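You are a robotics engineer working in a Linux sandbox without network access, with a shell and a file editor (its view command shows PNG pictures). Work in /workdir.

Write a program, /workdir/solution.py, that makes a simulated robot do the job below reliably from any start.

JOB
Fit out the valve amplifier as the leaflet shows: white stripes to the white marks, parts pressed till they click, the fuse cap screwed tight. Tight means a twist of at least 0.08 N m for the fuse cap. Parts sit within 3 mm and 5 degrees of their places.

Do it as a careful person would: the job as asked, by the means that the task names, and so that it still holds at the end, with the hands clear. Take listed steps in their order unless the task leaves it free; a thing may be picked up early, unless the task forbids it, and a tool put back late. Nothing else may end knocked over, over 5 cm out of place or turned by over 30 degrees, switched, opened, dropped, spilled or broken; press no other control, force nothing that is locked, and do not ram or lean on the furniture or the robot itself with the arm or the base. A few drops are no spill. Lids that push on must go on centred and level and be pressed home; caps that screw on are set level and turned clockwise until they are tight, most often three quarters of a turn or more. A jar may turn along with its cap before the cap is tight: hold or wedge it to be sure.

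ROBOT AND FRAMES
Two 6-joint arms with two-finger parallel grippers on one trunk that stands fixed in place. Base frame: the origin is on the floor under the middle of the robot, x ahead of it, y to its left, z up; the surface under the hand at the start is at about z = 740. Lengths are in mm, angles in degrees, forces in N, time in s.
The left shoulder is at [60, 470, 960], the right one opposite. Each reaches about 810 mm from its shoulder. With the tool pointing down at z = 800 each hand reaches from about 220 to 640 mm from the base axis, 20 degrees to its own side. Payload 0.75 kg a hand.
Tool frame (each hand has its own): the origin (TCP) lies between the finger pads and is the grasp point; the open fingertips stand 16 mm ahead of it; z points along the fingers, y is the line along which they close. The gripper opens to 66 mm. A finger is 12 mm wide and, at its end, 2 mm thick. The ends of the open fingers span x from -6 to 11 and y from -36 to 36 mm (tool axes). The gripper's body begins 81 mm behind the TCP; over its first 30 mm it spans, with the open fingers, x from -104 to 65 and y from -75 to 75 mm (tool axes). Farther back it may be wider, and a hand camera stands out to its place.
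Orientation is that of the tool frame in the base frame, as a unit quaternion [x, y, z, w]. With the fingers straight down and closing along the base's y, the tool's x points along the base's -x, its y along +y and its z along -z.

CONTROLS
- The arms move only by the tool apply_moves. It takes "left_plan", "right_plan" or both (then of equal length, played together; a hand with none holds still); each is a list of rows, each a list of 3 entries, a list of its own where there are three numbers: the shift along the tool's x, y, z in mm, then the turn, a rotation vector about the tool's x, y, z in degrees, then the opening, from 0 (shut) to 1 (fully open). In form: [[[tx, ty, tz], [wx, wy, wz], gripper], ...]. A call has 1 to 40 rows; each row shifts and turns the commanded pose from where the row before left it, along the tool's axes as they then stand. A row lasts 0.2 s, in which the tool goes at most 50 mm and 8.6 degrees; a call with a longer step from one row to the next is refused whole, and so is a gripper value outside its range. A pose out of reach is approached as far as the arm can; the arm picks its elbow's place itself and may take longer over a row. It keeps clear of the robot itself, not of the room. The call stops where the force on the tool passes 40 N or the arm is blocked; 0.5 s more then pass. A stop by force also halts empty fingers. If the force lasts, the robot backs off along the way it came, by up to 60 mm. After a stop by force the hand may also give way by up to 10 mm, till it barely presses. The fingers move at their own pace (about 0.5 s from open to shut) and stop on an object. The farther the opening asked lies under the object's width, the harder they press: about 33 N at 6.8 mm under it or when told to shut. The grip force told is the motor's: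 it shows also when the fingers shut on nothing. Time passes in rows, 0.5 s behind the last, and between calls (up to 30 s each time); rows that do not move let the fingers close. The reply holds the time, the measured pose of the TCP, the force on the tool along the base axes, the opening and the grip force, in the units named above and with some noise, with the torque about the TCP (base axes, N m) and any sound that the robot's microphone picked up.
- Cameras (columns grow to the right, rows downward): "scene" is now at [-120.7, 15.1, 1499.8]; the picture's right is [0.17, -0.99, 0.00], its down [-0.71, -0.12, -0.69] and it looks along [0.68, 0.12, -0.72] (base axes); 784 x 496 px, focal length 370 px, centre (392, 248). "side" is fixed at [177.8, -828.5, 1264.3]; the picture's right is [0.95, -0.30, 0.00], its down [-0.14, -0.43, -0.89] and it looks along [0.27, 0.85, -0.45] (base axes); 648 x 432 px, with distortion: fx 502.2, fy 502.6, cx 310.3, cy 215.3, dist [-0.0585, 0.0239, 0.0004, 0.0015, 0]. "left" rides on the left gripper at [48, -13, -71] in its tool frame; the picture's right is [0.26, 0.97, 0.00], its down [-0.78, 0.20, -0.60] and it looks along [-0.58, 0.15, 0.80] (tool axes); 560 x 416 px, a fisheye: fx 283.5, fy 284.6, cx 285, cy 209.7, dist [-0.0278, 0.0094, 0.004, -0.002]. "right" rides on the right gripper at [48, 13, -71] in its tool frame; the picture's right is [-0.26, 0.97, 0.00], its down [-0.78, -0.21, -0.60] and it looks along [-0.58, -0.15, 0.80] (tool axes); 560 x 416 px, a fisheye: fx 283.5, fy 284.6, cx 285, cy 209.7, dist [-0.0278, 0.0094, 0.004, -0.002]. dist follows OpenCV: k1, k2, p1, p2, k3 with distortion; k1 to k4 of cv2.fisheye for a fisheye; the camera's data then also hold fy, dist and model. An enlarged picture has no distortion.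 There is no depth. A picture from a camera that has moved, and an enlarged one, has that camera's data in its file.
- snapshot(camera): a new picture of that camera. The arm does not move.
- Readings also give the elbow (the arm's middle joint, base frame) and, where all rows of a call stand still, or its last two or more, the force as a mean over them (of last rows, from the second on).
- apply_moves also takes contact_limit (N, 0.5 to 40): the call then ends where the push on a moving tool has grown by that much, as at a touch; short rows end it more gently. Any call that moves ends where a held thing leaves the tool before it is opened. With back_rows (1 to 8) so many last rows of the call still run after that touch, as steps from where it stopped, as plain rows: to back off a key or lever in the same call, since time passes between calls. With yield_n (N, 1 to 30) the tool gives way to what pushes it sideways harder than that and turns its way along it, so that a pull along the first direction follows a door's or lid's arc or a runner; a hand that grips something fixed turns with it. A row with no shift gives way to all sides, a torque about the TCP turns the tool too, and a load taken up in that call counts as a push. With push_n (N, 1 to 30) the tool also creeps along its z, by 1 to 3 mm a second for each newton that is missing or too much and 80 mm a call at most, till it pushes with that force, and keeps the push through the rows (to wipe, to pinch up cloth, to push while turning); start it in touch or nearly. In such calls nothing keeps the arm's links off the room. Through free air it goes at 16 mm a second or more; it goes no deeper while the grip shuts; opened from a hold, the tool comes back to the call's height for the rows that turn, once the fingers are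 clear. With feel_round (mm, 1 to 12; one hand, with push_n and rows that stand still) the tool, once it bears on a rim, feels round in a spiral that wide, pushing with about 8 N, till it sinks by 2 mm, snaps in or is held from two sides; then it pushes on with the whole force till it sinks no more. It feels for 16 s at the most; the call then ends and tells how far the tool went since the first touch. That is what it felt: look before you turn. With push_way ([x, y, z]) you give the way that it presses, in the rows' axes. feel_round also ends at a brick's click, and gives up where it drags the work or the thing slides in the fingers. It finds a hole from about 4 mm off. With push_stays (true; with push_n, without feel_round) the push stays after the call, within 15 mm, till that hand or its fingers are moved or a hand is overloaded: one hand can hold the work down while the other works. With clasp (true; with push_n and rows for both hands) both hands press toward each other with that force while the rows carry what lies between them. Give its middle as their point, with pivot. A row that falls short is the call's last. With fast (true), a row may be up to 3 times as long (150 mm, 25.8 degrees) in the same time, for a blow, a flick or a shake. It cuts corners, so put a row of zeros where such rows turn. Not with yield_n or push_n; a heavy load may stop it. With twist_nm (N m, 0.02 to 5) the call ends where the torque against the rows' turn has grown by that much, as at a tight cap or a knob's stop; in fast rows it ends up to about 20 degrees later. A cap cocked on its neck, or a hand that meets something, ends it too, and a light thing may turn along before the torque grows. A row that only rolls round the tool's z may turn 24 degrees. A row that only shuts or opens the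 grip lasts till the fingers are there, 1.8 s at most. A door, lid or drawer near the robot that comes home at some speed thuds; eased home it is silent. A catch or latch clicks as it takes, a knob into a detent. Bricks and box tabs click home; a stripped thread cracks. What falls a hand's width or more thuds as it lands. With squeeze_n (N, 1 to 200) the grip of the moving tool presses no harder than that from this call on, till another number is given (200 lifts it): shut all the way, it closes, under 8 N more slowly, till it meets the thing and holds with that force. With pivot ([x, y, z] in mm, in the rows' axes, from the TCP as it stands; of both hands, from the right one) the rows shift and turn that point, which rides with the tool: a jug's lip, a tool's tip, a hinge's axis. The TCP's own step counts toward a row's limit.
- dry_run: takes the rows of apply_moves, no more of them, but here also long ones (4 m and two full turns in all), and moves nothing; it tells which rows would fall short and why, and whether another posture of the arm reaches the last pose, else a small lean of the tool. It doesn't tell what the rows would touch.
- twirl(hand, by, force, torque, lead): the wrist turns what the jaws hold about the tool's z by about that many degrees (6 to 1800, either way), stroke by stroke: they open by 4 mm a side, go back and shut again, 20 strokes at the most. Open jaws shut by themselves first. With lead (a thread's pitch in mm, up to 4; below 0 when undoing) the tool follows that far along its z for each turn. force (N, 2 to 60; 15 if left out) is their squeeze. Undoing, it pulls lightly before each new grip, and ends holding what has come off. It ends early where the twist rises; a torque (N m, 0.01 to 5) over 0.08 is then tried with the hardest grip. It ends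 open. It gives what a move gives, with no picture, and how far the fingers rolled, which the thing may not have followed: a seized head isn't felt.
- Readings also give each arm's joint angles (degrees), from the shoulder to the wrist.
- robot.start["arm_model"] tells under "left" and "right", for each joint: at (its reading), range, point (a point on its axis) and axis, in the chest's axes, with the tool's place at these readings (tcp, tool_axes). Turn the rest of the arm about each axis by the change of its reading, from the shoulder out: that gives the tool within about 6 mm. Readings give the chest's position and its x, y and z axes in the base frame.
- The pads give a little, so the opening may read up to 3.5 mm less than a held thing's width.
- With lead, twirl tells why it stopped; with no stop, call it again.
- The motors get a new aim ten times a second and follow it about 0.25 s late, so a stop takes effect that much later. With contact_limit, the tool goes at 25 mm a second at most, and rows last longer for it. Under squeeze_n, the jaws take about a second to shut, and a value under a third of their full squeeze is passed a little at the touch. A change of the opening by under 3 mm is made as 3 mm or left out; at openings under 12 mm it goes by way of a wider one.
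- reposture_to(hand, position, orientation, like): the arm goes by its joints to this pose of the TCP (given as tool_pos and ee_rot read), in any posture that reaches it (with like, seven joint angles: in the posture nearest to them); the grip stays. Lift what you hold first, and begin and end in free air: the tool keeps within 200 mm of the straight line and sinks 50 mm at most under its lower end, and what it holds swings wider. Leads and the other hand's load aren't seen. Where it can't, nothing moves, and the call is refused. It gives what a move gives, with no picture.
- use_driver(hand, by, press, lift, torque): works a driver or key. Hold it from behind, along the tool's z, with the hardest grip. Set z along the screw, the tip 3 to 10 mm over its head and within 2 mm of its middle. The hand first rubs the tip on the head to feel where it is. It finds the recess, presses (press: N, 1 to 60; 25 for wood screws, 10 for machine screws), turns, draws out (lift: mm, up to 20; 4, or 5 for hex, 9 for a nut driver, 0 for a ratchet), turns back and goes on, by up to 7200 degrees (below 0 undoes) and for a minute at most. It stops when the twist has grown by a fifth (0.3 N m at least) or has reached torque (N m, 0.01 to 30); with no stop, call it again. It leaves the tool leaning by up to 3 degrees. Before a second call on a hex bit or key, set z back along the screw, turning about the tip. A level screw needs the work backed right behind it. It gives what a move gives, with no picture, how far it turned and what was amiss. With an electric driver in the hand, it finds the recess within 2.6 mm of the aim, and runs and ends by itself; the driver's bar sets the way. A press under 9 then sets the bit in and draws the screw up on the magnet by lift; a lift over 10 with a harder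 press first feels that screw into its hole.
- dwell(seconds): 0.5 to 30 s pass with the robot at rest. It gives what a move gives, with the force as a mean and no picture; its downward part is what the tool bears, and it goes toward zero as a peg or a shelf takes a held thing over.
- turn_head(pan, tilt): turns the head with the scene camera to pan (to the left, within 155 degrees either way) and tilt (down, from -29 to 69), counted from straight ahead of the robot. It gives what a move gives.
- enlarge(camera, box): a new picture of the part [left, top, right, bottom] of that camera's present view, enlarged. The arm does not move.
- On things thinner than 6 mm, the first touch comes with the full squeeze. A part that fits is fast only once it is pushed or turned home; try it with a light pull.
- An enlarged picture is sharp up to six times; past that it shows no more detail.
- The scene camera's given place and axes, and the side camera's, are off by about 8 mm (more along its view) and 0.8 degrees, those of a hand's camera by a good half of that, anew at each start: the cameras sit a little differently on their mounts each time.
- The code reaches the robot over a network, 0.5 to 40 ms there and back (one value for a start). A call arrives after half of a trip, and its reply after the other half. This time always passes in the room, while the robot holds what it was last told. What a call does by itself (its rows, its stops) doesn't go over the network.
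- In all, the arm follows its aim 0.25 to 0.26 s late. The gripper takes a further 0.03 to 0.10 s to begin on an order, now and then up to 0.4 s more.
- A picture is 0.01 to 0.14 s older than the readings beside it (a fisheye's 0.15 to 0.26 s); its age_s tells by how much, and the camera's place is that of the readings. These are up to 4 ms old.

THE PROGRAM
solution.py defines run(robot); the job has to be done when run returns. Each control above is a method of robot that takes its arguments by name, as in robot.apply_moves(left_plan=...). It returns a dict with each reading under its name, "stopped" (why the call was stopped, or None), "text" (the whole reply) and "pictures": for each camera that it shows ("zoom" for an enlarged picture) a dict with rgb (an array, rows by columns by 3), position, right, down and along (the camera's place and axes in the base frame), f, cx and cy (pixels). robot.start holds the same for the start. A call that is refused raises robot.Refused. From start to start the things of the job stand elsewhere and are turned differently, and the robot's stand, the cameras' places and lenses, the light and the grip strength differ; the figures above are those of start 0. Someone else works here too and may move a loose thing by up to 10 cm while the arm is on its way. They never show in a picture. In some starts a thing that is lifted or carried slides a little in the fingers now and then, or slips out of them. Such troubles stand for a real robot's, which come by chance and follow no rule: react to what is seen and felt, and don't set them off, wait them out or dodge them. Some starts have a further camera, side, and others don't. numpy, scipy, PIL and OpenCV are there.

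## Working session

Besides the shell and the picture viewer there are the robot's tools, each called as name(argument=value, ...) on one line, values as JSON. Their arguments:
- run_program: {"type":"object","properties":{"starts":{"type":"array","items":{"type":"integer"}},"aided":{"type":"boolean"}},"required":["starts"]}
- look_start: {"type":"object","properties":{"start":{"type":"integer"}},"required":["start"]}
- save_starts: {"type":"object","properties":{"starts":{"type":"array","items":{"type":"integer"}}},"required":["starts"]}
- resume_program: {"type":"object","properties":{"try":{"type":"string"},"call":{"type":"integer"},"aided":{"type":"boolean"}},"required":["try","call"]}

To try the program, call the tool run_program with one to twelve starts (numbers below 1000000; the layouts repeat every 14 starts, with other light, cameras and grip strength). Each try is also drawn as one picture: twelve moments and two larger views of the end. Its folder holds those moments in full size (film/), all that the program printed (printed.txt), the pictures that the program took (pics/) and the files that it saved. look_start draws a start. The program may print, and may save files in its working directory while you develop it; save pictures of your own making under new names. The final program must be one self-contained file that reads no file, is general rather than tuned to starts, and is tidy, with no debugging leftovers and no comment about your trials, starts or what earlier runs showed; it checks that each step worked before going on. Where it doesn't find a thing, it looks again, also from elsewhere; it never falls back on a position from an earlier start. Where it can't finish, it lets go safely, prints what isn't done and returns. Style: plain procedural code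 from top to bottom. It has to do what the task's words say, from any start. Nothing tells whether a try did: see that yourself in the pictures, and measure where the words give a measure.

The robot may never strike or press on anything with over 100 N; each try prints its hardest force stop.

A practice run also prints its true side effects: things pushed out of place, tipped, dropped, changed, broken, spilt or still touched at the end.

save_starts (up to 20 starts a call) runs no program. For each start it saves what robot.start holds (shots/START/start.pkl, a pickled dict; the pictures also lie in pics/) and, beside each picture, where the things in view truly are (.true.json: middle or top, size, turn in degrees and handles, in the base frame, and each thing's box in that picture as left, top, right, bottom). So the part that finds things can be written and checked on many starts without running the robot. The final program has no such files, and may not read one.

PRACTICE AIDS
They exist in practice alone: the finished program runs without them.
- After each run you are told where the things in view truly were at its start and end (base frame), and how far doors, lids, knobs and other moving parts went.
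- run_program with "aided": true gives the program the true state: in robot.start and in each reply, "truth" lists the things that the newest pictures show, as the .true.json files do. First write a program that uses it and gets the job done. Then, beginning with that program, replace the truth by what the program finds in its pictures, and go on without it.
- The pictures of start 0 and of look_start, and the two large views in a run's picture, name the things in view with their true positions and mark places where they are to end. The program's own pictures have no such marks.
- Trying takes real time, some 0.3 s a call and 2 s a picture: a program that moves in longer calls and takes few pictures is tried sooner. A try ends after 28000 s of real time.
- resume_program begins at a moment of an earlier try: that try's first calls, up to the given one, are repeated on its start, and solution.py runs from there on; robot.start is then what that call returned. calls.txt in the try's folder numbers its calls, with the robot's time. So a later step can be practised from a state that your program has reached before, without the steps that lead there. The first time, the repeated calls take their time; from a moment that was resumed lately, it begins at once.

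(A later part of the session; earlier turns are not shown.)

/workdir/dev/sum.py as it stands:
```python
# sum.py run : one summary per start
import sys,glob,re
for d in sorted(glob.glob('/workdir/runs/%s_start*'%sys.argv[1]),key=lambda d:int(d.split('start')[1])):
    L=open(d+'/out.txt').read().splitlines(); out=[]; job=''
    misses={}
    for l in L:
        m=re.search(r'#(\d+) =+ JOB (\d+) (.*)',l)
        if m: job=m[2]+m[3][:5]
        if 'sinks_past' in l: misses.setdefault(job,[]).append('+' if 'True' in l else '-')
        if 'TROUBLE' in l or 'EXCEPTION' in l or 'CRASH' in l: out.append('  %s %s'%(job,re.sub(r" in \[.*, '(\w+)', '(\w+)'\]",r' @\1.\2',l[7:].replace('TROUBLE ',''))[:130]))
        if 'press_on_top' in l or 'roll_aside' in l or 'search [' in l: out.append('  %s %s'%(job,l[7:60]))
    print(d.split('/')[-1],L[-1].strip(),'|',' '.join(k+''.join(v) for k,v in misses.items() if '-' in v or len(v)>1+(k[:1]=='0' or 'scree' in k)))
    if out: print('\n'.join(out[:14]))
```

run_program(starts=[154,155,156,157,158,159,160,161,164,166], aided=true)

```text
start 154: the program ran to its end; ended at 564 s after 351 calls; force stops 0; side effects: none; picture: runs/036_start154/film.png
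truly, at the start (base frame, mm): amplifier chassis middle [620.0, 65.0, 789.0], turned 91.0 degrees; fuse middle [555.0, -180.0, 764.0], turned -90.0 degrees; transformer cover middle [598.0, -350.0, 776.0], turned 171.0 degrees; large valve middle [577.0, 293.0, 767.0], turned 38.0 degrees; large valve middle [684.0, 298.0, 767.0], turned -158.0 degrees; brown-based valve middle [708.0, 477.0, 765.0], turned 171.0 degrees; small valve middle [571.0, 358.0, 758.0], turned -146.0 degrees; small valve middle [594.0, 449.0, 758.0], turned -35.0 degrees; valve screen middle [468.0, 372.0, 766.0], turned -107.0 degrees; valve screen middle [319.0, 301.0, 758.0], turned -102.0 degrees; capacitor middle [523.0, -269.0, 763.0], turned -98.0 degrees; capacitor middle [571.0, -231.0, 763.0], turned -79.0 degrees; grey knob middle [311.0, -138.0, 749.0], turned -17.0 degrees; black knob middle [318.0, -238.0, 749.0], turned 93.0 degrees; grey knob middle [436.0, -377.0, 757.0], turned -26.0 degrees; fuse cap middle [654.0, -225.0, 760.0], turned -150.0 degrees
truly, at the end (base frame, mm): amplifier chassis middle [349.0, 51.0, 789.0], turned 90.0 degrees; fuse middle [531.0, -203.0, 751.0], turned 149.0 degrees; transformer cover middle [297.0, -54.0, 816.0], turned -90.0 degrees; large valve middle [577.0, 293.0, 767.0], turned 38.0 degrees; large valve middle [684.0, 298.0, 767.0], turned -158.0 degrees; brown-based valve middle [708.0, 477.0, 765.0], turned 171.0 degrees; small valve middle [571.0, 358.0, 758.0], turned -146.0 degrees; small valve middle [594.0, 449.0, 758.0], turned -35.0 degrees; valve screen middle [468.0, 372.0, 766.0], turned -107.0 degrees; valve screen middle [319.0, 301.0, 758.0], turned -102.0 degrees; capacitor middle [521.0, -267.0, 763.0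], turned 154.0 degrees; capacitor middle [568.0, -231.0, 763.0], turned -176.0 degrees; grey knob middle [311.0, -138.0, 749.0], turned -17.0 degrees; black knob middle [419.0, 51.0, 800.0], turned 90.0 degrees; grey knob middle [420.0, -24.0, 800.0], turned 90.0 degrees; fuse cap middle [287.0, 169.0, 818.0], turned -56.0 degrees
Trouble: dropped on purpose.
Trouble: dropped on purpose.
Trouble: the grasp on the fuse missed.
Trouble: the grasp on the fuse missed.
Trouble: the grasp on the fuse missed.
Trouble: dropped on purpose.
Trouble: dropped on purpose.
Trouble: dropped on purpose.

start 155: the program ran to its end; ended at 594 s after 369 calls; force stops 0; side effects: none; picture: runs/036_start155/film.png
truly, at the start (base frame, mm): amplifier chassis middle [602.0, 58.0, 789.0], turned -95.0 degrees; fuse middle [558.0, -207.0, 764.0], turned -91.0 degrees; transformer cover middle [554.0, -362.0, 776.0], turned -91.0 degrees; large valve middle [628.0, 436.0, 767.0], turned -137.0 degrees; large valve middle [532.0, 294.0, 767.0], turned -9.0 degrees; brown-based valve middle [787.0, 455.0, 755.0], turned 177.0 degrees; small valve middle [759.0, 403.0, 750.0], turned -116.0 degrees; small valve middle [557.0, 374.0, 758.0], turned -11.0 degrees; valve screen middle [446.0, 413.0, 766.0], turned 100.0 degrees; valve screen middle [331.0, 275.0, 758.0], turned 68.0 degrees; capacitor middle [602.0, -184.0, 763.0], turned -39.0 degrees; capacitor middle [676.0, -284.0, 763.0], turned -106.0 degrees; grey knob middle [426.0, -109.0, 749.0], turned -131.0 degrees; black knob middle [508.0, -283.0, 757.0], turned 77.0 degrees; grey knob middle [471.0, -338.0, 757.0], turned 39.0 degrees; fuse cap middle [645.0, -382.0, 760.0], turned -104.0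 degrees
truly, at the end (base frame, mm): amplifier chassis middle [345.0, 25.0, 789.0], turned -90.0 degrees; fuse middle [406.0, -93.0, 804.0], turned -168.0 degrees; transformer cover middle [398.0, 130.0, 816.0], turned 89.0 degrees; large valve middle [628.0, 436.0, 767.0], turned -137.0 degrees; large valve middle [532.0, 294.0, 767.0], turned -9.0 degrees; brown-based valve middle [787.0, 455.0, 755.0], turned 177.0 degrees; small valve middle [759.0, 403.0, 750.0], turned -116.0 degrees; small valve middle [557.0, 374.0, 758.0], turned -11.0 degrees; valve screen middle [446.0, 413.0, 766.0], turned 100.0 degrees; valve screen middle [331.0, 275.0, 758.0], turned 68.0 degrees; capacitor middle [600.0, -182.0, 763.0], turned 87.0 degrees; capacitor middle [672.0, -285.0, 763.0], turned -161.0 degrees; grey knob middle [369.0, -164.0, 749.0], turned 31.0 degrees; black knob middle [275.0, 26.0, 800.0], turned -90.0 degrees; grey knob middle [276.0, 101.0, 800.0], turned -92.0 degrees; fuse cap middle [406.0, -93.0, 818.0], turned 165.0 degrees
Trouble: dropped on purpose.
Trouble: dropped on purpose.
Trouble: dropped on purpose.
Trouble: dropped on purpose.
Trouble: dropped on purpose.

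start 156: the program ran to its end; ended at 818 s after 507 calls; force stops 0; side effects: none; picture: runs/036_start156/film.png
truly, at the start (base frame, mm): amplifier chassis middle [524.0, 44.0, 789.0], turned -168.0 degrees; fuse middle [555.0, -180.0, 764.0], turned -90.0 degrees; transformer cover middle [609.0, -327.0, 776.0], turned -83.0 degrees; large valve middle [568.0, 254.0, 768.0], turned -27.0 degrees; large valve middle [647.0, 421.0, 767.0], turned -114.0 degrees; brown-based valve middle [713.0, 403.0, 765.0], turned 122.0 degrees; small valve middle [685.0, 319.0, 758.0], turned 158.0 degrees; small valve middle [543.0, 397.0, 758.0], turned -172.0 degrees; valve screen middle [367.0, 306.0, 758.0], turned -165.0 degrees; valve screen middle [456.0, 365.0, 766.0], turned -80.0 degrees; capacitor middle [680.0, -209.0, 763.0], turned -175.0 degrees; capacitor middle [633.0, -242.0, 763.0], turned 124.0 degrees; grey knob middle [422.0, -145.0, 757.0], turned 15.0 degrees; black knob middle [496.0, -254.0, 757.0], turned -153.0 degrees; grey knob middle [281.0, -265.0, 749.0], turned 11.0 degrees; fuse cap middle [520.0, -337.0, 760.0], turned 5.0 degrees
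truly, at the end (base frame, mm): amplifier chassis middle [393.0, 26.0, 789.0], turned 179.0 degrees; fuse middle [420.0, 194.0, 743.0], turned -27.0 degrees; transformer cover middle [496.0, -27.0, 816.0], turned -2.0 degrees; large valve middle [568.0, 254.0, 768.0], turned -27.0 degrees; large valve middle [647.0, 421.0, 767.0], turned -114.0 degrees; brown-based valve middle [713.0, 403.0, 765.0], turned 122.0 degrees; small valve middle [685.0, 319.0, 758.0], turned 158.0 degrees; small valve middle [543.0, 397.0, 758.0], turned -172.0 degrees; valve screen middle [367.0, 306.0, 758.0], turned -165.0 degrees; valve screen middle [456.0, 365.0, 766.0], turned -80.0 degrees; capacitor middle [680.0, -209.0, 763.0], turned -175.0 degrees; capacitor middle [633.0, -241.0, 763.0], turned 124.0 degrees; grey knob middle [422.0, -145.0, 757.0], turned 15.0 degrees; black knob middle [394.0, 96.0, 800.0], turned 180.0 degrees; grey knob middle [469.0, 95.0, 800.0], turned 179.0 degrees; fuse cap middle [274.0, -32.0, 820.0], turned 135.0 degrees
Trouble: dropped on purpose.
Trouble: dropped on purpose.
Trouble: the grasp on the fuse missed.
Trouble: a move was stopped (stopped in row 1 (right hand): the held thing left the tool; the commanded pose is now the measured one).
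Trouble: the grasp on the fuse missed.
Trouble: dropped on purpose.
Trouble: the fuse cap does not go home.
Trouble: the fuse cap does not go home.
Trouble: dropped on purpose.
Trouble: dropped on purpose.

start 157: the program ran to its end; ended at 595 s after 360 calls; force stops 0; side effects: none; picture: runs/036_start157/film.png
truly, at the start (base frame, mm): amplifier chassis middle [557.0, 57.0, 789.0], turned -91.0 degrees; fuse middle [557.0, -194.0, 764.0], turned -88.0 degrees; transformer cover middle [562.0, -348.0, 776.0], turned -88.0 degrees; large valve middle [555.0, 368.0, 767.0], turned -55.0 degrees; large valve middle [615.0, 282.0, 768.0], turned 19.0 degrees; brown-based valve middle [645.0, 452.0, 796.0], turned 150.0 degrees; small valve middle [695.0, 221.0, 756.0], turned -133.0 degrees; small valve middle [537.0, 223.0, 750.0], turned -85.0 degrees; valve screen middle [429.0, 379.0, 765.0], turned -146.0 degrees; valve screen middle [441.0, 441.0, 766.0], turned 52.0 degrees; capacitor middle [687.0, -227.0, 763.0], turned 88.0 degrees; capacitor middle [650.0, -168.0, 763.0], turned -128.0 degrees; grey knob middle [491.0, -164.0, 757.0], turned -149.0 degrees; black knob middle [303.0, -303.0, 749.0], turned 89.0 degrees; grey knob middle [465.0, -388.0, 757.0], turned -145.0 degrees; fuse cap middle [624.0, -339.0, 760.0], turned 180.0 degrees
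truly, at the end (base frame, mm): amplifier chassis middle [339.0, 35.0, 789.0], turned -90.0 degrees; fuse middle [400.0, -83.0, 804.0], turned 178.0 degrees; transformer cover middle [391.0, 139.0, 816.0], turned 90.0 degrees; large valve middle [555.0, 368.0, 767.0], turned -55.0 degrees; large valve middle [615.0, 282.0, 768.0], turned 19.0 degrees; brown-based valve middle [645.0, 452.0, 796.0], turned 150.0 degrees; small valve middle [695.0, 221.0, 756.0], turned -133.0 degrees; small valve middle [537.0, 223.0, 750.0], turned -85.0 degrees; valve screen middle [429.0, 379.0, 765.0], turned -146.0 degrees; valve screen middle [441.0, 441.0, 766.0], turned 52.0 degrees; capacitor middle [685.0, -226.0, 763.0], turned 156.0 degrees; capacitor middle [650.0, -167.0, 763.0], turned 52.0 degrees; grey knob middle [492.0, -164.0, 757.0], turned -149.0 degrees; black knob middle [269.0, 35.0, 800.0], turned -90.0 degrees; grey knob middle [269.0, 110.0, 800.0], turned -92.0 degrees; fuse cap middle [400.0, -84.0, 819.0], turned -118.0 degrees
Trouble: dropped on purpose.
Trouble: dropped on purpose.
Trouble: dropped on purpose.
Trouble: dropped on purpose.
Trouble: dropped on purpose.

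start 158: the program ran to its end; ended at 1096 s after 843 calls; force stops 0; side effects: none; picture: runs/036_start158/film.png
truly, at the start (base frame, mm): amplifier chassis middle [576.0, 23.0, 789.0], turned 175.0 degrees; fuse middle [555.0, -180.0, 764.0], turned -90.0 degrees; transformer cover middle [553.0, -358.0, 776.0], turned -111.0 degrees; large valve middle [528.0, 251.0, 768.0], turned -61.0 degrees; large valve middle [709.0, 436.0, 767.0], turned -4.0 degrees; brown-based valve middle [579.0, 148.0, 755.0], turned -113.0 degrees; small valve middle [602.0, 383.0, 758.0], turned 31.0 degrees; small valve middle [584.0, 459.0, 758.0], turned 29.0 degrees; valve screen middle [453.0, 452.0, 766.0], turned 2.0 degrees; valve screen middle [467.0, 320.0, 786.0], turned -89.0 degrees; capacitor middle [656.0, -195.0, 763.0], turned -131.0 degrees; capacitor middle [700.0, -320.0, 763.0], turned -179.0 degrees; grey knob middle [428.0, -182.0, 757.0], turned 54.0 degrees; black knob middle [469.0, -292.0, 757.0], turned 149.0 degrees; grey knob middle [314.0, -237.0, 749.0], turned 107.0 degrees; fuse cap middle [627.0, -335.0, 760.0], turned 68.0 degrees
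truly, at the end (base frame, mm): amplifier chassis middle [406.0, 24.0, 789.0], turned 176.0 degrees; fuse middle [284.0, -29.0, 804.0], turned -172.0 degrees; transformer cover middle [506.0, -36.0, 816.0], turned -5.0 degrees; large valve middle [528.0, 251.0, 768.0], turned -61.0 degrees; large valve middle [709.0, 436.0, 767.0], turned -4.0 degrees; brown-based valve middle [579.0, 148.0, 755.0], turned -113.0 degrees; small valve middle [602.0, 383.0, 758.0], turned 31.0 degrees; small valve middle [584.0, 459.0, 758.0], turned 29.0 degrees; valve screen middle [453.0, 452.0, 766.0], turned 2.0 degrees; valve screen middle [467.0, 320.0, 786.0], turned -89.0 degrees; capacitor middle [654.0, -198.0, 763.0], turned -132.0 degrees; capacitor middle [697.0, -320.0, 763.0], turned 179.0 degrees; grey knob middle [428.0, -182.0, 757.0], turned 54.0 degrees; black knob middle [412.0, 94.0, 800.0], turned 175.0 degrees; grey knob middle [487.0, 88.0, 800.0], turned 175.0 degrees; fuse cap middle [300.0, 168.0, 752.0], turned -68.0 degrees
Trouble: a move was stopped (stopped in row 3 (left hand): the arm was blocked; the commanded pose is now the measured one).
Trouble: a move was stopped (stopped in row 1 (left hand): the arm was blocked; the commanded pose is now the measured one).
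Trouble: dropped on purpose.
Trouble: dropped on purpose.
Trouble: dropped on purpose.
Trouble: the fuse cap does not go into its seat.
Trouble: the fuse cap does not go into its seat.
Trouble: the fuse cap does not go into its seat.
Trouble: dropped on purpose.
Trouble: dropped on purpose.

start 159: the program ran to its end; ended at 655 s after 427 calls; force stops 0; side effects: none; picture: runs/036_start159/film.png
truly, at the start (base frame, mm): amplifier chassis middle [535.0, 50.0, 789.0], turned -153.0 degrees; fuse middle [555.0, -180.0, 764.0], turned -90.0 degrees; transformer cover middle [555.0, -335.0, 776.0], turned -90.0 degrees; large valve middle [589.0, 402.0, 767.0], turned 37.0 degrees; large valve middle [700.0, 305.0, 767.0], turned -163.0 degrees; brown-based valve middle [646.0, 433.0, 762.0], turned -98.0 degrees; small valve middle [543.0, 295.0, 758.0], turned -110.0 degrees; small valve middle [770.0, 436.0, 750.0], turned 142.0 degrees; valve screen middle [336.0, 280.0, 758.0], turned 42.0 degrees; valve screen middle [454.0, 387.0, 766.0], turned -65.0 degrees; capacitor middle [605.0, -231.0, 763.0], turned -144.0 degrees; capacitor middle [665.0, -381.0, 763.0], turned 155.0 degrees; grey knob middle [377.0, -173.0, 749.0], turned 120.0 degrees; black knob middle [480.0, -291.0, 757.0], turned -37.0 degrees; grey knob middle [483.0, -358.0, 757.0], turned -125.0 degrees; fuse cap middle [612.0, -166.0, 760.0], turned -44.0 degrees
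truly, at the end (base frame, mm): amplifier chassis middle [414.0, 24.0, 789.0], turned -168.0 degrees; fuse middle [312.0, -61.0, 804.0], turned 93.0 degrees; transformer cover middle [526.0, -6.0, 816.0], turned 12.0 degrees; large valve middle [589.0, 402.0, 767.0], turned 37.0 degrees; large valve middle [700.0, 305.0, 767.0], turned -163.0 degrees; brown-based valve middle [646.0, 433.0, 762.0], turned -98.0 degrees; small valve middle [543.0, 295.0, 758.0], turned -110.0 degrees; small valve middle [770.0, 436.0, 750.0], turned 142.0 degrees; valve screen middle [336.0, 280.0, 758.0], turned 42.0 degrees; valve screen middle [454.0, 387.0, 766.0], turned -65.0 degrees; capacitor middle [608.0, -231.0, 763.0], turned -10.0 degrees; capacitor middle [665.0, -378.0, 763.0], turned 93.0 degrees; grey knob middle [377.0, -173.0, 749.0], turned 120.0 degrees; black knob middle [400.0, 92.0, 800.0], turned -168.0 degrees; grey knob middle [473.0, 108.0, 800.0], turned -170.0 degrees; fuse cap middle [312.0, -61.0, 818.0], turned 42.0 degrees
Trouble: dropped on purpose.
Trouble: dropped on purpose.
Trouble: dropped on purpose.
Trouble: dropped on purpose.
Trouble: dropped on purpose.

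start 160: the program ran to its end; ended at 1125 s after 861 calls; force stops 0; side effects: none; picture: runs/036_start160/film.png
truly, at the start (base frame, mm): amplifier chassis middle [550.0, 60.0, 789.0], turned -90.0 degrees; fuse middle [567.0, -172.0, 764.0], turned -89.0 degrees; transformer cover middle [572.0, -293.0, 776.0], turned -137.0 degrees; large valve middle [528.0, 446.0, 767.0], turned 42.0 degrees; large valve middle [685.0, 267.0, 768.0], turned -179.0 degrees; brown-based valve middle [675.0, 366.0, 762.0], turned 143.0 degrees; small valve middle [557.0, 251.0, 762.0], turned -140.0 degrees; small valve middle [624.0, 416.0, 758.0], turned 175.0 degrees; valve screen middle [453.0, 365.0, 766.0], turned 39.0 degrees; valve screen middle [353.0, 465.0, 758.0], turned 80.0 degrees; capacitor middle [691.0, -313.0, 763.0], turned 147.0 degrees; capacitor middle [677.0, -209.0, 763.0], turned 73.0 degrees; grey knob middle [334.0, -69.0, 749.0], turned 38.0 degrees; black knob middle [375.0, -346.0, 749.0], turned -81.0 degrees; grey knob middle [457.0, -346.0, 757.0], turned 164.0 degrees; fuse cap middle [616.0, -165.0, 760.0], turned 57.0 degrees
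truly, at the end (base frame, mm): amplifier chassis middle [337.0, 55.0, 789.0], turned -91.0 degrees; fuse middle [398.0, -64.0, 804.0], turned -77.0 degrees; transformer cover middle [391.0, 158.0, 816.0], turned 88.0 degrees; large valve middle [528.0, 446.0, 767.0], turned 42.0 degrees; large valve middle [685.0, 267.0, 768.0], turned -179.0 degrees; brown-based valve middle [675.0, 366.0, 762.0], turned 143.0 degrees; small valve middle [557.0, 251.0, 762.0], turned -140.0 degrees; small valve middle [624.0, 416.0, 758.0], turned 175.0 degrees; valve screen middle [453.0, 365.0, 766.0], turned 39.0 degrees; valve screen middle [353.0, 465.0, 758.0], turned 80.0 degrees; capacitor middle [691.0, -313.0, 763.0], turned 147.0 degrees; capacitor middle [677.0, -209.0, 763.0], turned 73.0 degrees; grey knob middle [335.0, -121.0, 749.0], turned 61.0 degrees; black knob middle [267.0, 56.0, 800.0], turned -91.0 degrees; grey knob middle [268.0, 131.0, 800.0], turned -91.0 degrees; fuse cap middle [488.0, 25.0, 752.0], turned 76.0 degrees
Trouble: dropped on purpose.
Trouble: dropped on purpose.
Trouble: dropped on purpose.
Trouble: the fuse cap does not go into its seat.
Trouble: the fuse cap does not go into its seat.
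Trouble: the fuse cap does not go into its seat.
Trouble: dropped on purpose.
Trouble: dropped on purpose.

start 161: the program ran to its end; ended at 662 s after 426 calls; force stops 0; side effects: none; picture: runs/036_start161/film.png
truly, at the start (base frame, mm): amplifier chassis middle [547.0, 84.0, 789.0], turned 178.0 degrees; fuse middle [531.0, -198.0, 764.0], turned -81.0 degrees; transformer cover middle [641.0, -214.0, 776.0], turned -150.0 degrees; large valve middle [520.0, 263.0, 771.0], turned 140.0 degrees; large valve middle [613.0, 470.0, 767.0], turned 141.0 degrees; brown-based valve middle [713.0, 437.0, 766.0], turned -83.0 degrees; small valve middle [668.0, 331.0, 758.0], turned -144.0 degrees; small valve middle [568.0, 341.0, 758.0], turned 83.0 degrees; valve screen middle [485.0, 374.0, 766.0], turned -17.0 degrees; valve screen middle [319.0, 233.0, 758.0], turned -95.0 degrees; capacitor middle [687.0, -307.0, 763.0], turned 123.0 degrees; capacitor middle [642.0, -367.0, 763.0], turned 98.0 degrees; grey knob middle [392.0, -83.0, 749.0], turned 66.0 degrees; black knob middle [469.0, -307.0, 757.0], turned 124.0 degrees; grey knob middle [462.0, -411.0, 757.0], turned -35.0 degrees; fuse cap middle [550.0, -356.0, 760.0], turned -154.0 degrees
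truly, at the end (base frame, mm): amplifier chassis middle [397.0, 28.0, 789.0], turned -177.0 degrees; fuse middle [283.0, -40.0, 804.0], turned 94.0 degrees; transformer cover middle [504.0, -19.0, 816.0], turned -176.0 degrees; large valve middle [520.0, 263.0, 771.0], turned 140.0 degrees; large valve middle [613.0, 470.0, 767.0], turned 141.0 degrees; brown-based valve middle [713.0, 437.0, 766.0], turned -83.0 degrees; small valve middle [668.0, 331.0, 758.0], turned -144.0 degrees; small valve middle [568.0, 341.0, 758.0], turned 83.0 degrees; valve screen middle [485.0, 374.0, 766.0], turned -17.0 degrees; valve screen middle [319.0, 233.0, 758.0], turned -95.0 degrees; capacitor middle [685.0, -307.0, 763.0], turned 179.0 degrees; capacitor middle [641.0, -365.0, 763.0], turned 158.0 degrees; grey knob middle [395.0, -117.0, 749.0], turned 61.0 degrees; black knob middle [393.0, 98.0, 800.0], turned -177.0 degrees; grey knob middle [468.0, 102.0, 800.0], turned 174.0 degrees; fuse cap middle [283.0, -41.0, 819.0], turned -161.0 degrees
Trouble: the grasp on the transformer cover missed.
Trouble: dropped on purpose.
Trouble: dropped on purpose.
Trouble: dropped on purpose.
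Trouble: dropped on purpose.
Trouble: dropped on purpose.

start 164: the program ran to its end; ended at 581 s after 370 calls; force stops 0; side effects: none; picture: runs/036_start164/film.png
truly, at the start (base frame, mm): amplifier chassis middle [528.0, 93.0, 789.0], turned -2.0 degrees; fuse middle [560.0, -168.0, 764.0], turned -89.0 degrees; transformer cover middle [599.0, -306.0, 776.0], turned 87.0 degrees; large valve middle [549.0, 415.0, 767.0], turned -104.0 degrees; large valve middle [745.0, 379.0, 764.0], turned -67.0 degrees; brown-based valve middle [585.0, 255.0, 766.0], turned -129.0 degrees; small valve middle [545.0, 369.0, 758.0], turned -54.0 degrees; small valve middle [719.0, 322.0, 762.0], turned -82.0 degrees; valve screen middle [339.0, 278.0, 758.0], turned -63.0 degrees; valve screen middle [354.0, 383.0, 758.0], turned 114.0 degrees; capacitor middle [614.0, -179.0, 763.0], turned -91.0 degrees; capacitor middle [672.0, -343.0, 763.0], turned -168.0 degrees; grey knob middle [507.0, -192.0, 757.0], turned 41.0 degrees; black knob middle [450.0, -304.0, 757.0], turned 36.0 degrees; grey knob middle [345.0, -365.0, 749.0], turned -108.0 degrees; fuse cap middle [641.0, -240.0, 760.0], turned 169.0 degrees
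truly, at the end (base frame, mm): amplifier chassis middle [397.0, 41.0, 789.0], turned 0.0 degrees; fuse middle [515.0, 103.0, 804.0], turned -80.0 degrees; transformer cover middle [293.0, 92.0, 816.0], turned 180.0 degrees; large valve middle [549.0, 415.0, 767.0], turned -104.0 degrees; large valve middle [745.0, 379.0, 764.0], turned -67.0 degrees; brown-based valve middle [585.0, 255.0, 766.0], turned -129.0 degrees; small valve middle [545.0, 369.0, 758.0], turned -54.0 degrees; small valve middle [719.0, 322.0, 762.0], turned -82.0 degrees; valve screen middle [339.0, 278.0, 758.0], turned -63.0 degrees; valve screen middle [354.0, 383.0, 758.0], turned 114.0 degrees; capacitor middle [613.0, -190.0, 763.0], turned -91.0 degrees; capacitor middle [672.0, -343.0, 763.0], turned -168.0 degrees; grey knob middle [483.0, -220.0, 757.0], turned 39.0 degrees; black knob middle [397.0, -29.0, 800.0], turned 0.0 degrees; grey knob middle [322.0, -29.0, 800.0], turned 0.0 degrees; fuse cap middle [515.0, 103.0, 818.0], turned 146.0 degrees
Trouble: dropped on purpose.
Trouble: dropped on purpose.
Trouble: the grasp on the fuse missed.
Trouble: dropped on purpose.
Trouble: dropped on purpose.
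Trouble: dropped on purpose.

start 166: the program ran to its end; ended at 515 s after 331 calls; force stops 0; side effects: none; picture: runs/036_start166/film.png
truly, at the start (base frame, mm): amplifier chassis middle [545.0, 50.0, 789.0], turned -89.0 degrees; fuse middle [570.0, -176.0, 764.0], turned -90.0 degrees; transformer cover middle [574.0, -362.0, 776.0], turned -87.0 degrees; large valve middle [523.0, 281.0, 768.0], turned -152.0 degrees; large valve middle [707.0, 364.0, 768.0], turned 81.0 degrees; brown-based valve middle [602.0, 344.0, 763.0], turned -166.0 degrees; small valve middle [566.0, 336.0, 758.0], turned -133.0 degrees; small valve middle [643.0, 223.0, 750.0], turned -88.0 degrees; valve screen middle [450.0, 496.0, 765.0], turned -104.0 degrees; valve screen middle [448.0, 445.0, 765.0], turned 48.0 degrees; capacitor middle [623.0, -191.0, 763.0], turned 117.0 degrees; capacitor middle [703.0, -195.0, 763.0], turned 152.0 degrees; grey knob middle [311.0, -122.0, 749.0], turned 67.0 degrees; black knob middle [451.0, -289.0, 757.0], turned -94.0 degrees; grey knob middle [460.0, -371.0, 757.0], turned 129.0 degrees; fuse cap middle [624.0, -300.0, 760.0], turned -14.0 degrees
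truly, at the end (base frame, mm): amplifier chassis middle [341.0, 52.0, 789.0], turned -91.0 degrees; fuse middle [402.0, -67.0, 804.0], turned -171.0 degrees; transformer cover middle [396.0, 156.0, 816.0], turned 88.0 degrees; large valve middle [523.0, 281.0, 768.0], turned -152.0 degrees; large valve middle [707.0, 364.0, 768.0], turned 81.0 degrees; brown-based valve middle [602.0, 344.0, 763.0], turned -166.0 degrees; small valve middle [566.0, 336.0, 758.0], turned -133.0 degrees; small valve middle [643.0, 223.0, 750.0], turned -88.0 degrees; valve screen middle [450.0, 496.0, 765.0], turned -104.0 degrees; valve screen middle [448.0, 445.0, 765.0], turned 48.0 degrees; capacitor middle [621.0, -188.0, 763.0], turned 103.0 degrees; capacitor middle [699.0, -194.0, 763.0], turned 152.0 degrees; grey knob middle [311.0, -122.0, 749.0], turned 67.0 degrees; black knob middle [271.0, 53.0, 800.0], turned -91.0 degrees; grey knob middle [273.0, 128.0, 800.0], turned -91.0 degrees; fuse cap middle [401.0, -67.0, 818.0], turned -113.0 degrees
Trouble: dropped on purpose.
Trouble: dropped on purpose.
Trouble: dropped on purpose.
Trouble: dropped on purpose.
Trouble: dropped on purpose.
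```

```bash
cd /workdir; ls runs | tail -15; python dev/sum.py 036 | head -120
```

```text
035_start149
035_start150
035_start151
035_start152
035_start153
036_start154
036_start155
036_start156
036_start157
036_start158
036_start159
036_start160
036_start161
036_start164
036_start166
036_start154 564.3 #351 END cpu 178.54 | 
  0trans #95 dropped on purpose @take.dropping
  1fuse #148 dropped on purpose @take.dropping
  1fuse #165 the grasp on the fuse missed @dropping.pick_up
  1fuse #185 the grasp on the fuse missed @dropping.pick_up
  1fuse #202 the grasp on the fuse missed @dropping.pick_up
  1fuse #202 failed @run.limited
  2fuse  #217 dropped on purpose @take.dropping
  12black #262 dropped on purpose @take.dropping
  13grey  #310 dropped on purpose @take.dropping
036_start155 594.2 #369 END cpu 150.80 | 1fuse-+
  0trans #101 dropped on purpose @take.dropping
  1fuse #170 dropped on purpose @take.dropping
  2fuse  #240 dropped on purpose @take.dropping
  12black #286 dropped on purpose @take.dropping
  13grey  #331 dropped on purpose @take.dropping
036_start156 818.5 #507 END cpu 225.30 | 0trans+-+
  0trans #91 dropped on purpose @take.dropping
  1fuse #161 dropped on purpose @take.dropping
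  1fuse #177 the grasp on the fuse missed @dropping.pick_up
  1fuse #202 a move was stopped (stopped in row 1 (right hand): the held thing left the tool; the commanded pose is now the measured one) 
  1fuse #221 the grasp on the fuse missed @dropping.pick_up
  1fuse #221 failed @run.limited
  2fuse  #237 dropped on purpose @take.dropping
  2fuse  #306 press_on_top []  cpu 0.4
  2fuse  #321 press_on_top []  cpu 0.3
  2fuse  #334 press_on_top []  cpu 0.3
  2fuse  #334 the fuse cap does not go home @fit_part.fit_part
  2fuse  #355 press_on_top []  cpu 0.4
  2fuse  #370 press_on_top []  cpu 0.4
  2fuse  #381 press_on_top []  cpu 0.4
036_start157 595.4 #360 END cpu 162.86 | 
  0trans #91 dropped on purpose @take.dropping
  1fuse #164 dropped on purpose @take.dropping
  2fuse  #210 dropped on purpose @take.dropping
  12black #278 dropped on purpose @take.dropping
  13grey  #321 dropped on purpose @take.dropping
036_start158 1095.5 #843 END cpu 227.00 | 0trans+---+ 2fuse ------------------------------------
   #70 a move was stopped (stopped in row 3 (left hand): the arm was blocked; the commanded pose is now the measured one) @play.play
   #100 a move was stopped (stopped in row 1 (left hand): the arm was blocked; the commanded pose is now the measured one) @play.play
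  0trans #126 dropped on purpose @take.dropping
  1fuse #215 dropped on purpose @take.dropping
  2fuse  #272 dropped on purpose @take.dropping
  2fuse  #443 the fuse cap does not go into its seat @seat_part.pass_rim
  2fuse  #595 the fuse cap does not go into its seat @seat_part.pass_rim
  2fuse  #742 the fuse cap does not go into its seat @seat_part.pass_rim
  2fuse  #742 failed @run.limited
  12black #759 dropped on purpose @take.dropping
  13grey  #806 dropped on purpose @take.dropping
036_start159 655.0 #427 END cpu 161.04 | 0trans+---+
  0trans #86 dropped on purpose @take.dropping
  1fuse #197 dropped on purpose @take.dropping
  2fuse  #264 dropped on purpose @take.dropping
  12black #342 dropped on purpose @take.dropping
  13grey  #388 dropped on purpose @take.dropping
036_start160 1125.3 #861 END cpu 217.94 | 0trans+-+ 2fuse ------------------------------------
  0trans #100 dropped on purpose @take.dropping
  1fuse #189 dropped on purpose @take.dropping
  2fuse  #269 dropped on purpose @take.dropping
  2fuse  #463 the fuse cap does not go into its seat @seat_part.pass_rim
  2fuse  #616 the fuse cap does not go into its seat @seat_part.pass_rim
  2fuse  #759 the fuse cap does not go into its seat @seat_part.pass_rim
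  2fuse  #759 failed @run.limited
  12black #776 dropped on purpose @take.dropping
  13grey  #823 dropped on purpose @take.dropping
036_start161 662.2 #426 END cpu 156.79 | 0trans+-+ 12black-+
  0trans #104 the grasp on the transformer cover missed @dropping.pick_up
  0trans #124 dropped on purpose @take.dropping
  1fuse #193 dropped on purpose @take.dropping
  2fuse  #249 dropped on purpose @take.dropping
  12black #323 dropped on purpose @take.dropping
  13grey  #384 dropped on purpose @take.dropping
036_start164 581.4 #370 END cpu 156.72 | 
  0trans #92 dropped on purpose @take.dropping
  1fuse #152 dropped on purpose @take.dropping
  1fuse #176 the grasp on the fuse missed @dropping.pick_up
  2fuse  #235 dropped on purpose @take.dropping
  12black #279 dropped on purpose @take.dropping
  13grey  #328 dropped on purpose @take.dropping
036_start166 515.4 #331 END cpu 134.25 | 
  0trans #87 dropped on purpose @take.dropping
  1fuse #155 dropped on purpose @take.dropping
  2fuse  #201 dropped on purpose @take.dropping
  12black #246 dropped on purpose @take.dropping
  13grey  #293 dropped on purpose @take.dropping
```

```bash
cd /workdir; wc -l src/*.py; cat dev/drop.py; cat dev/lg.sh; cat dev/sv.py
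```

```text
   186 src/10_geo.py
    78 src/15_arm.py
   228 src/20_fit.py
    61 src/30_models.py
   136 src/32_parts.py
    33 src/35_hand.py
   150 src/40_move.py
   100 src/45_look.py
   301 src/50_find.py
   128 src/55_room.py
   271 src/60_plan.py
   150 src/65_start.py
   101 src/70_slide.py
   386 src/75_pick.py
   243 src/80_fit.py
    98 src/90_run.py
  2650 total
# scenario: the first pick of some parts ends in a drop
def drop_run(jobs,kinds):
    todo=list(kinds); inner=pick_up
    def dropping(parts,choose):
        o=inner(parts,choose); k=o.part.kind
        if k in todo and getattr(DEV,'job',None) is not None and DEV.job.kind is k:
            todo.remove(k); h=o.hand; r=np.random.default_rng(int(abs(o.part.pose[0,3])*1000)); T=tool(h); n=r.integers(2,5)
            way=unit(unit((SHOULDER[h]-T[:3,3])*[1,1,0])+[0,r.normal()*.5,0]); spin=unit(r.normal(size=3))*4
            path=posture(h,np.array([shift(*(way*8+14*Z)*i)@T@turned(spin*i) for i in range(1,n+4)]),0)
            if not np.isnan(path).any():
                rows=rows_along(h,path[:n]); arms[h].opening=min(arms[h].width+10,66); rows+=rows_along(h,path[n:]); play({h:rows},3)
            else: grip(h,arms[h].width+10)
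            grip(h,0); park(h)
            tr=state.robot.snapshot(camera='scene').get('truth'); tr=tr if isinstance(tr,list) else tr['things']
            log('DROPPED',k.name,n,[(np.round(t['centre']).tolist(),round(t['yaw']),round(t['tilt'])) for t in tr if t['name'].endswith(k.name)])
            raise Trouble('dropped on purpose')
        return o
    globals()['pick_up']=dropping
    @session
    def run(robot):
        begin(robot); get_bearings(); persist(draw_up,30)
        for j in jobs:
            try: limited(fit_part,JOBS[j])
            except Trouble:
                log('FAILED',JOBS[j].kind.name)
                try: clear_hands()
                except Trouble: pass
        clear_hands()
    return run
def limited(step,*arguments):
    for attempt in range(4):
        try:
            if attempt: clear_hands(keep=True); check_chassis(); survey()
            return step(*arguments)
        except Exception as trouble: print(f"Trouble: {trouble}.")
    raise Trouble('failed')
run=drop_run([0,1,2,12,13],[COVER,FUSE,CAP,BLACK_KNOB,GREY_KNOB])
#!/bin/bash
# lg.sh run start [grep]  : short log
cd /workdir; cat runs/$1_start$2/out.txt | sed 's/np.float64//g; s/array//g; s/ cpu 0\..//; s/  */ /g; s/\[ /[/g; s/ \]/]/g; s/^ //' | cut -c1-${W:-190}
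# usage: sv.py run:start:ids ... [w=400] [c=4] [raw]
import sys,glob,pickle,numpy as np,cv2,os
w,c,raw,ims=400,4,False,[]
class U(pickle.Unpickler):
    def persistent_load(s,n): return n
for a in sys.argv[1:]:
    if a.startswith('w='): w=int(a[2:])
    elif a.startswith('c='): c=int(a[2:])
    elif a=='raw': raw=not raw
    else:
        r,s,ids=a.split(':'); d=glob.glob('/workdir/runs/%s_start%s'%(r,s))[0]
        for part in ids.split(','):
            lo,*hi=map(int,part.split('-'))
            for i in range(lo,(hi or [lo])[0]+1):
                p='%s/v/%03d'%(d,i)
                if not os.path.exists(p+'.pkl'): continue
                if os.path.exists(p+'.jpg') and not raw: im=cv2.imread(p+'.jpg')
                else: im=cv2.imdecode(U(open(p+'.pkl','rb')).load()['png'],1)[...,::-1].copy(); cv2.putText(im,str(i),(4,16),0,.55,(0,255,255),1)
                h,ww=im.shape[:2]
                if ww>h: im=im[:,(ww-h)//2:(ww+h)//2] if 'wide' not in os.environ else im
                ims.append(im)
ims=[cv2.resize(i,(w,int(i.shape[0]*w/i.shape[1])),interpolation=cv2.INTER_AREA) for i in ims]
H=max(i.shape[0] for i in ims); c=min(c,len(ims)); M=np.zeros((H*((len(ims)+c-1)//c),w*c,3),np.uint8)
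for k,i in enumerate(ims): M[k//c*H:k//c*H+i.shape[0],k%c*w:k%c*w+w]=i
cv2.imwrite('/workdir/view/a.png',M)
```

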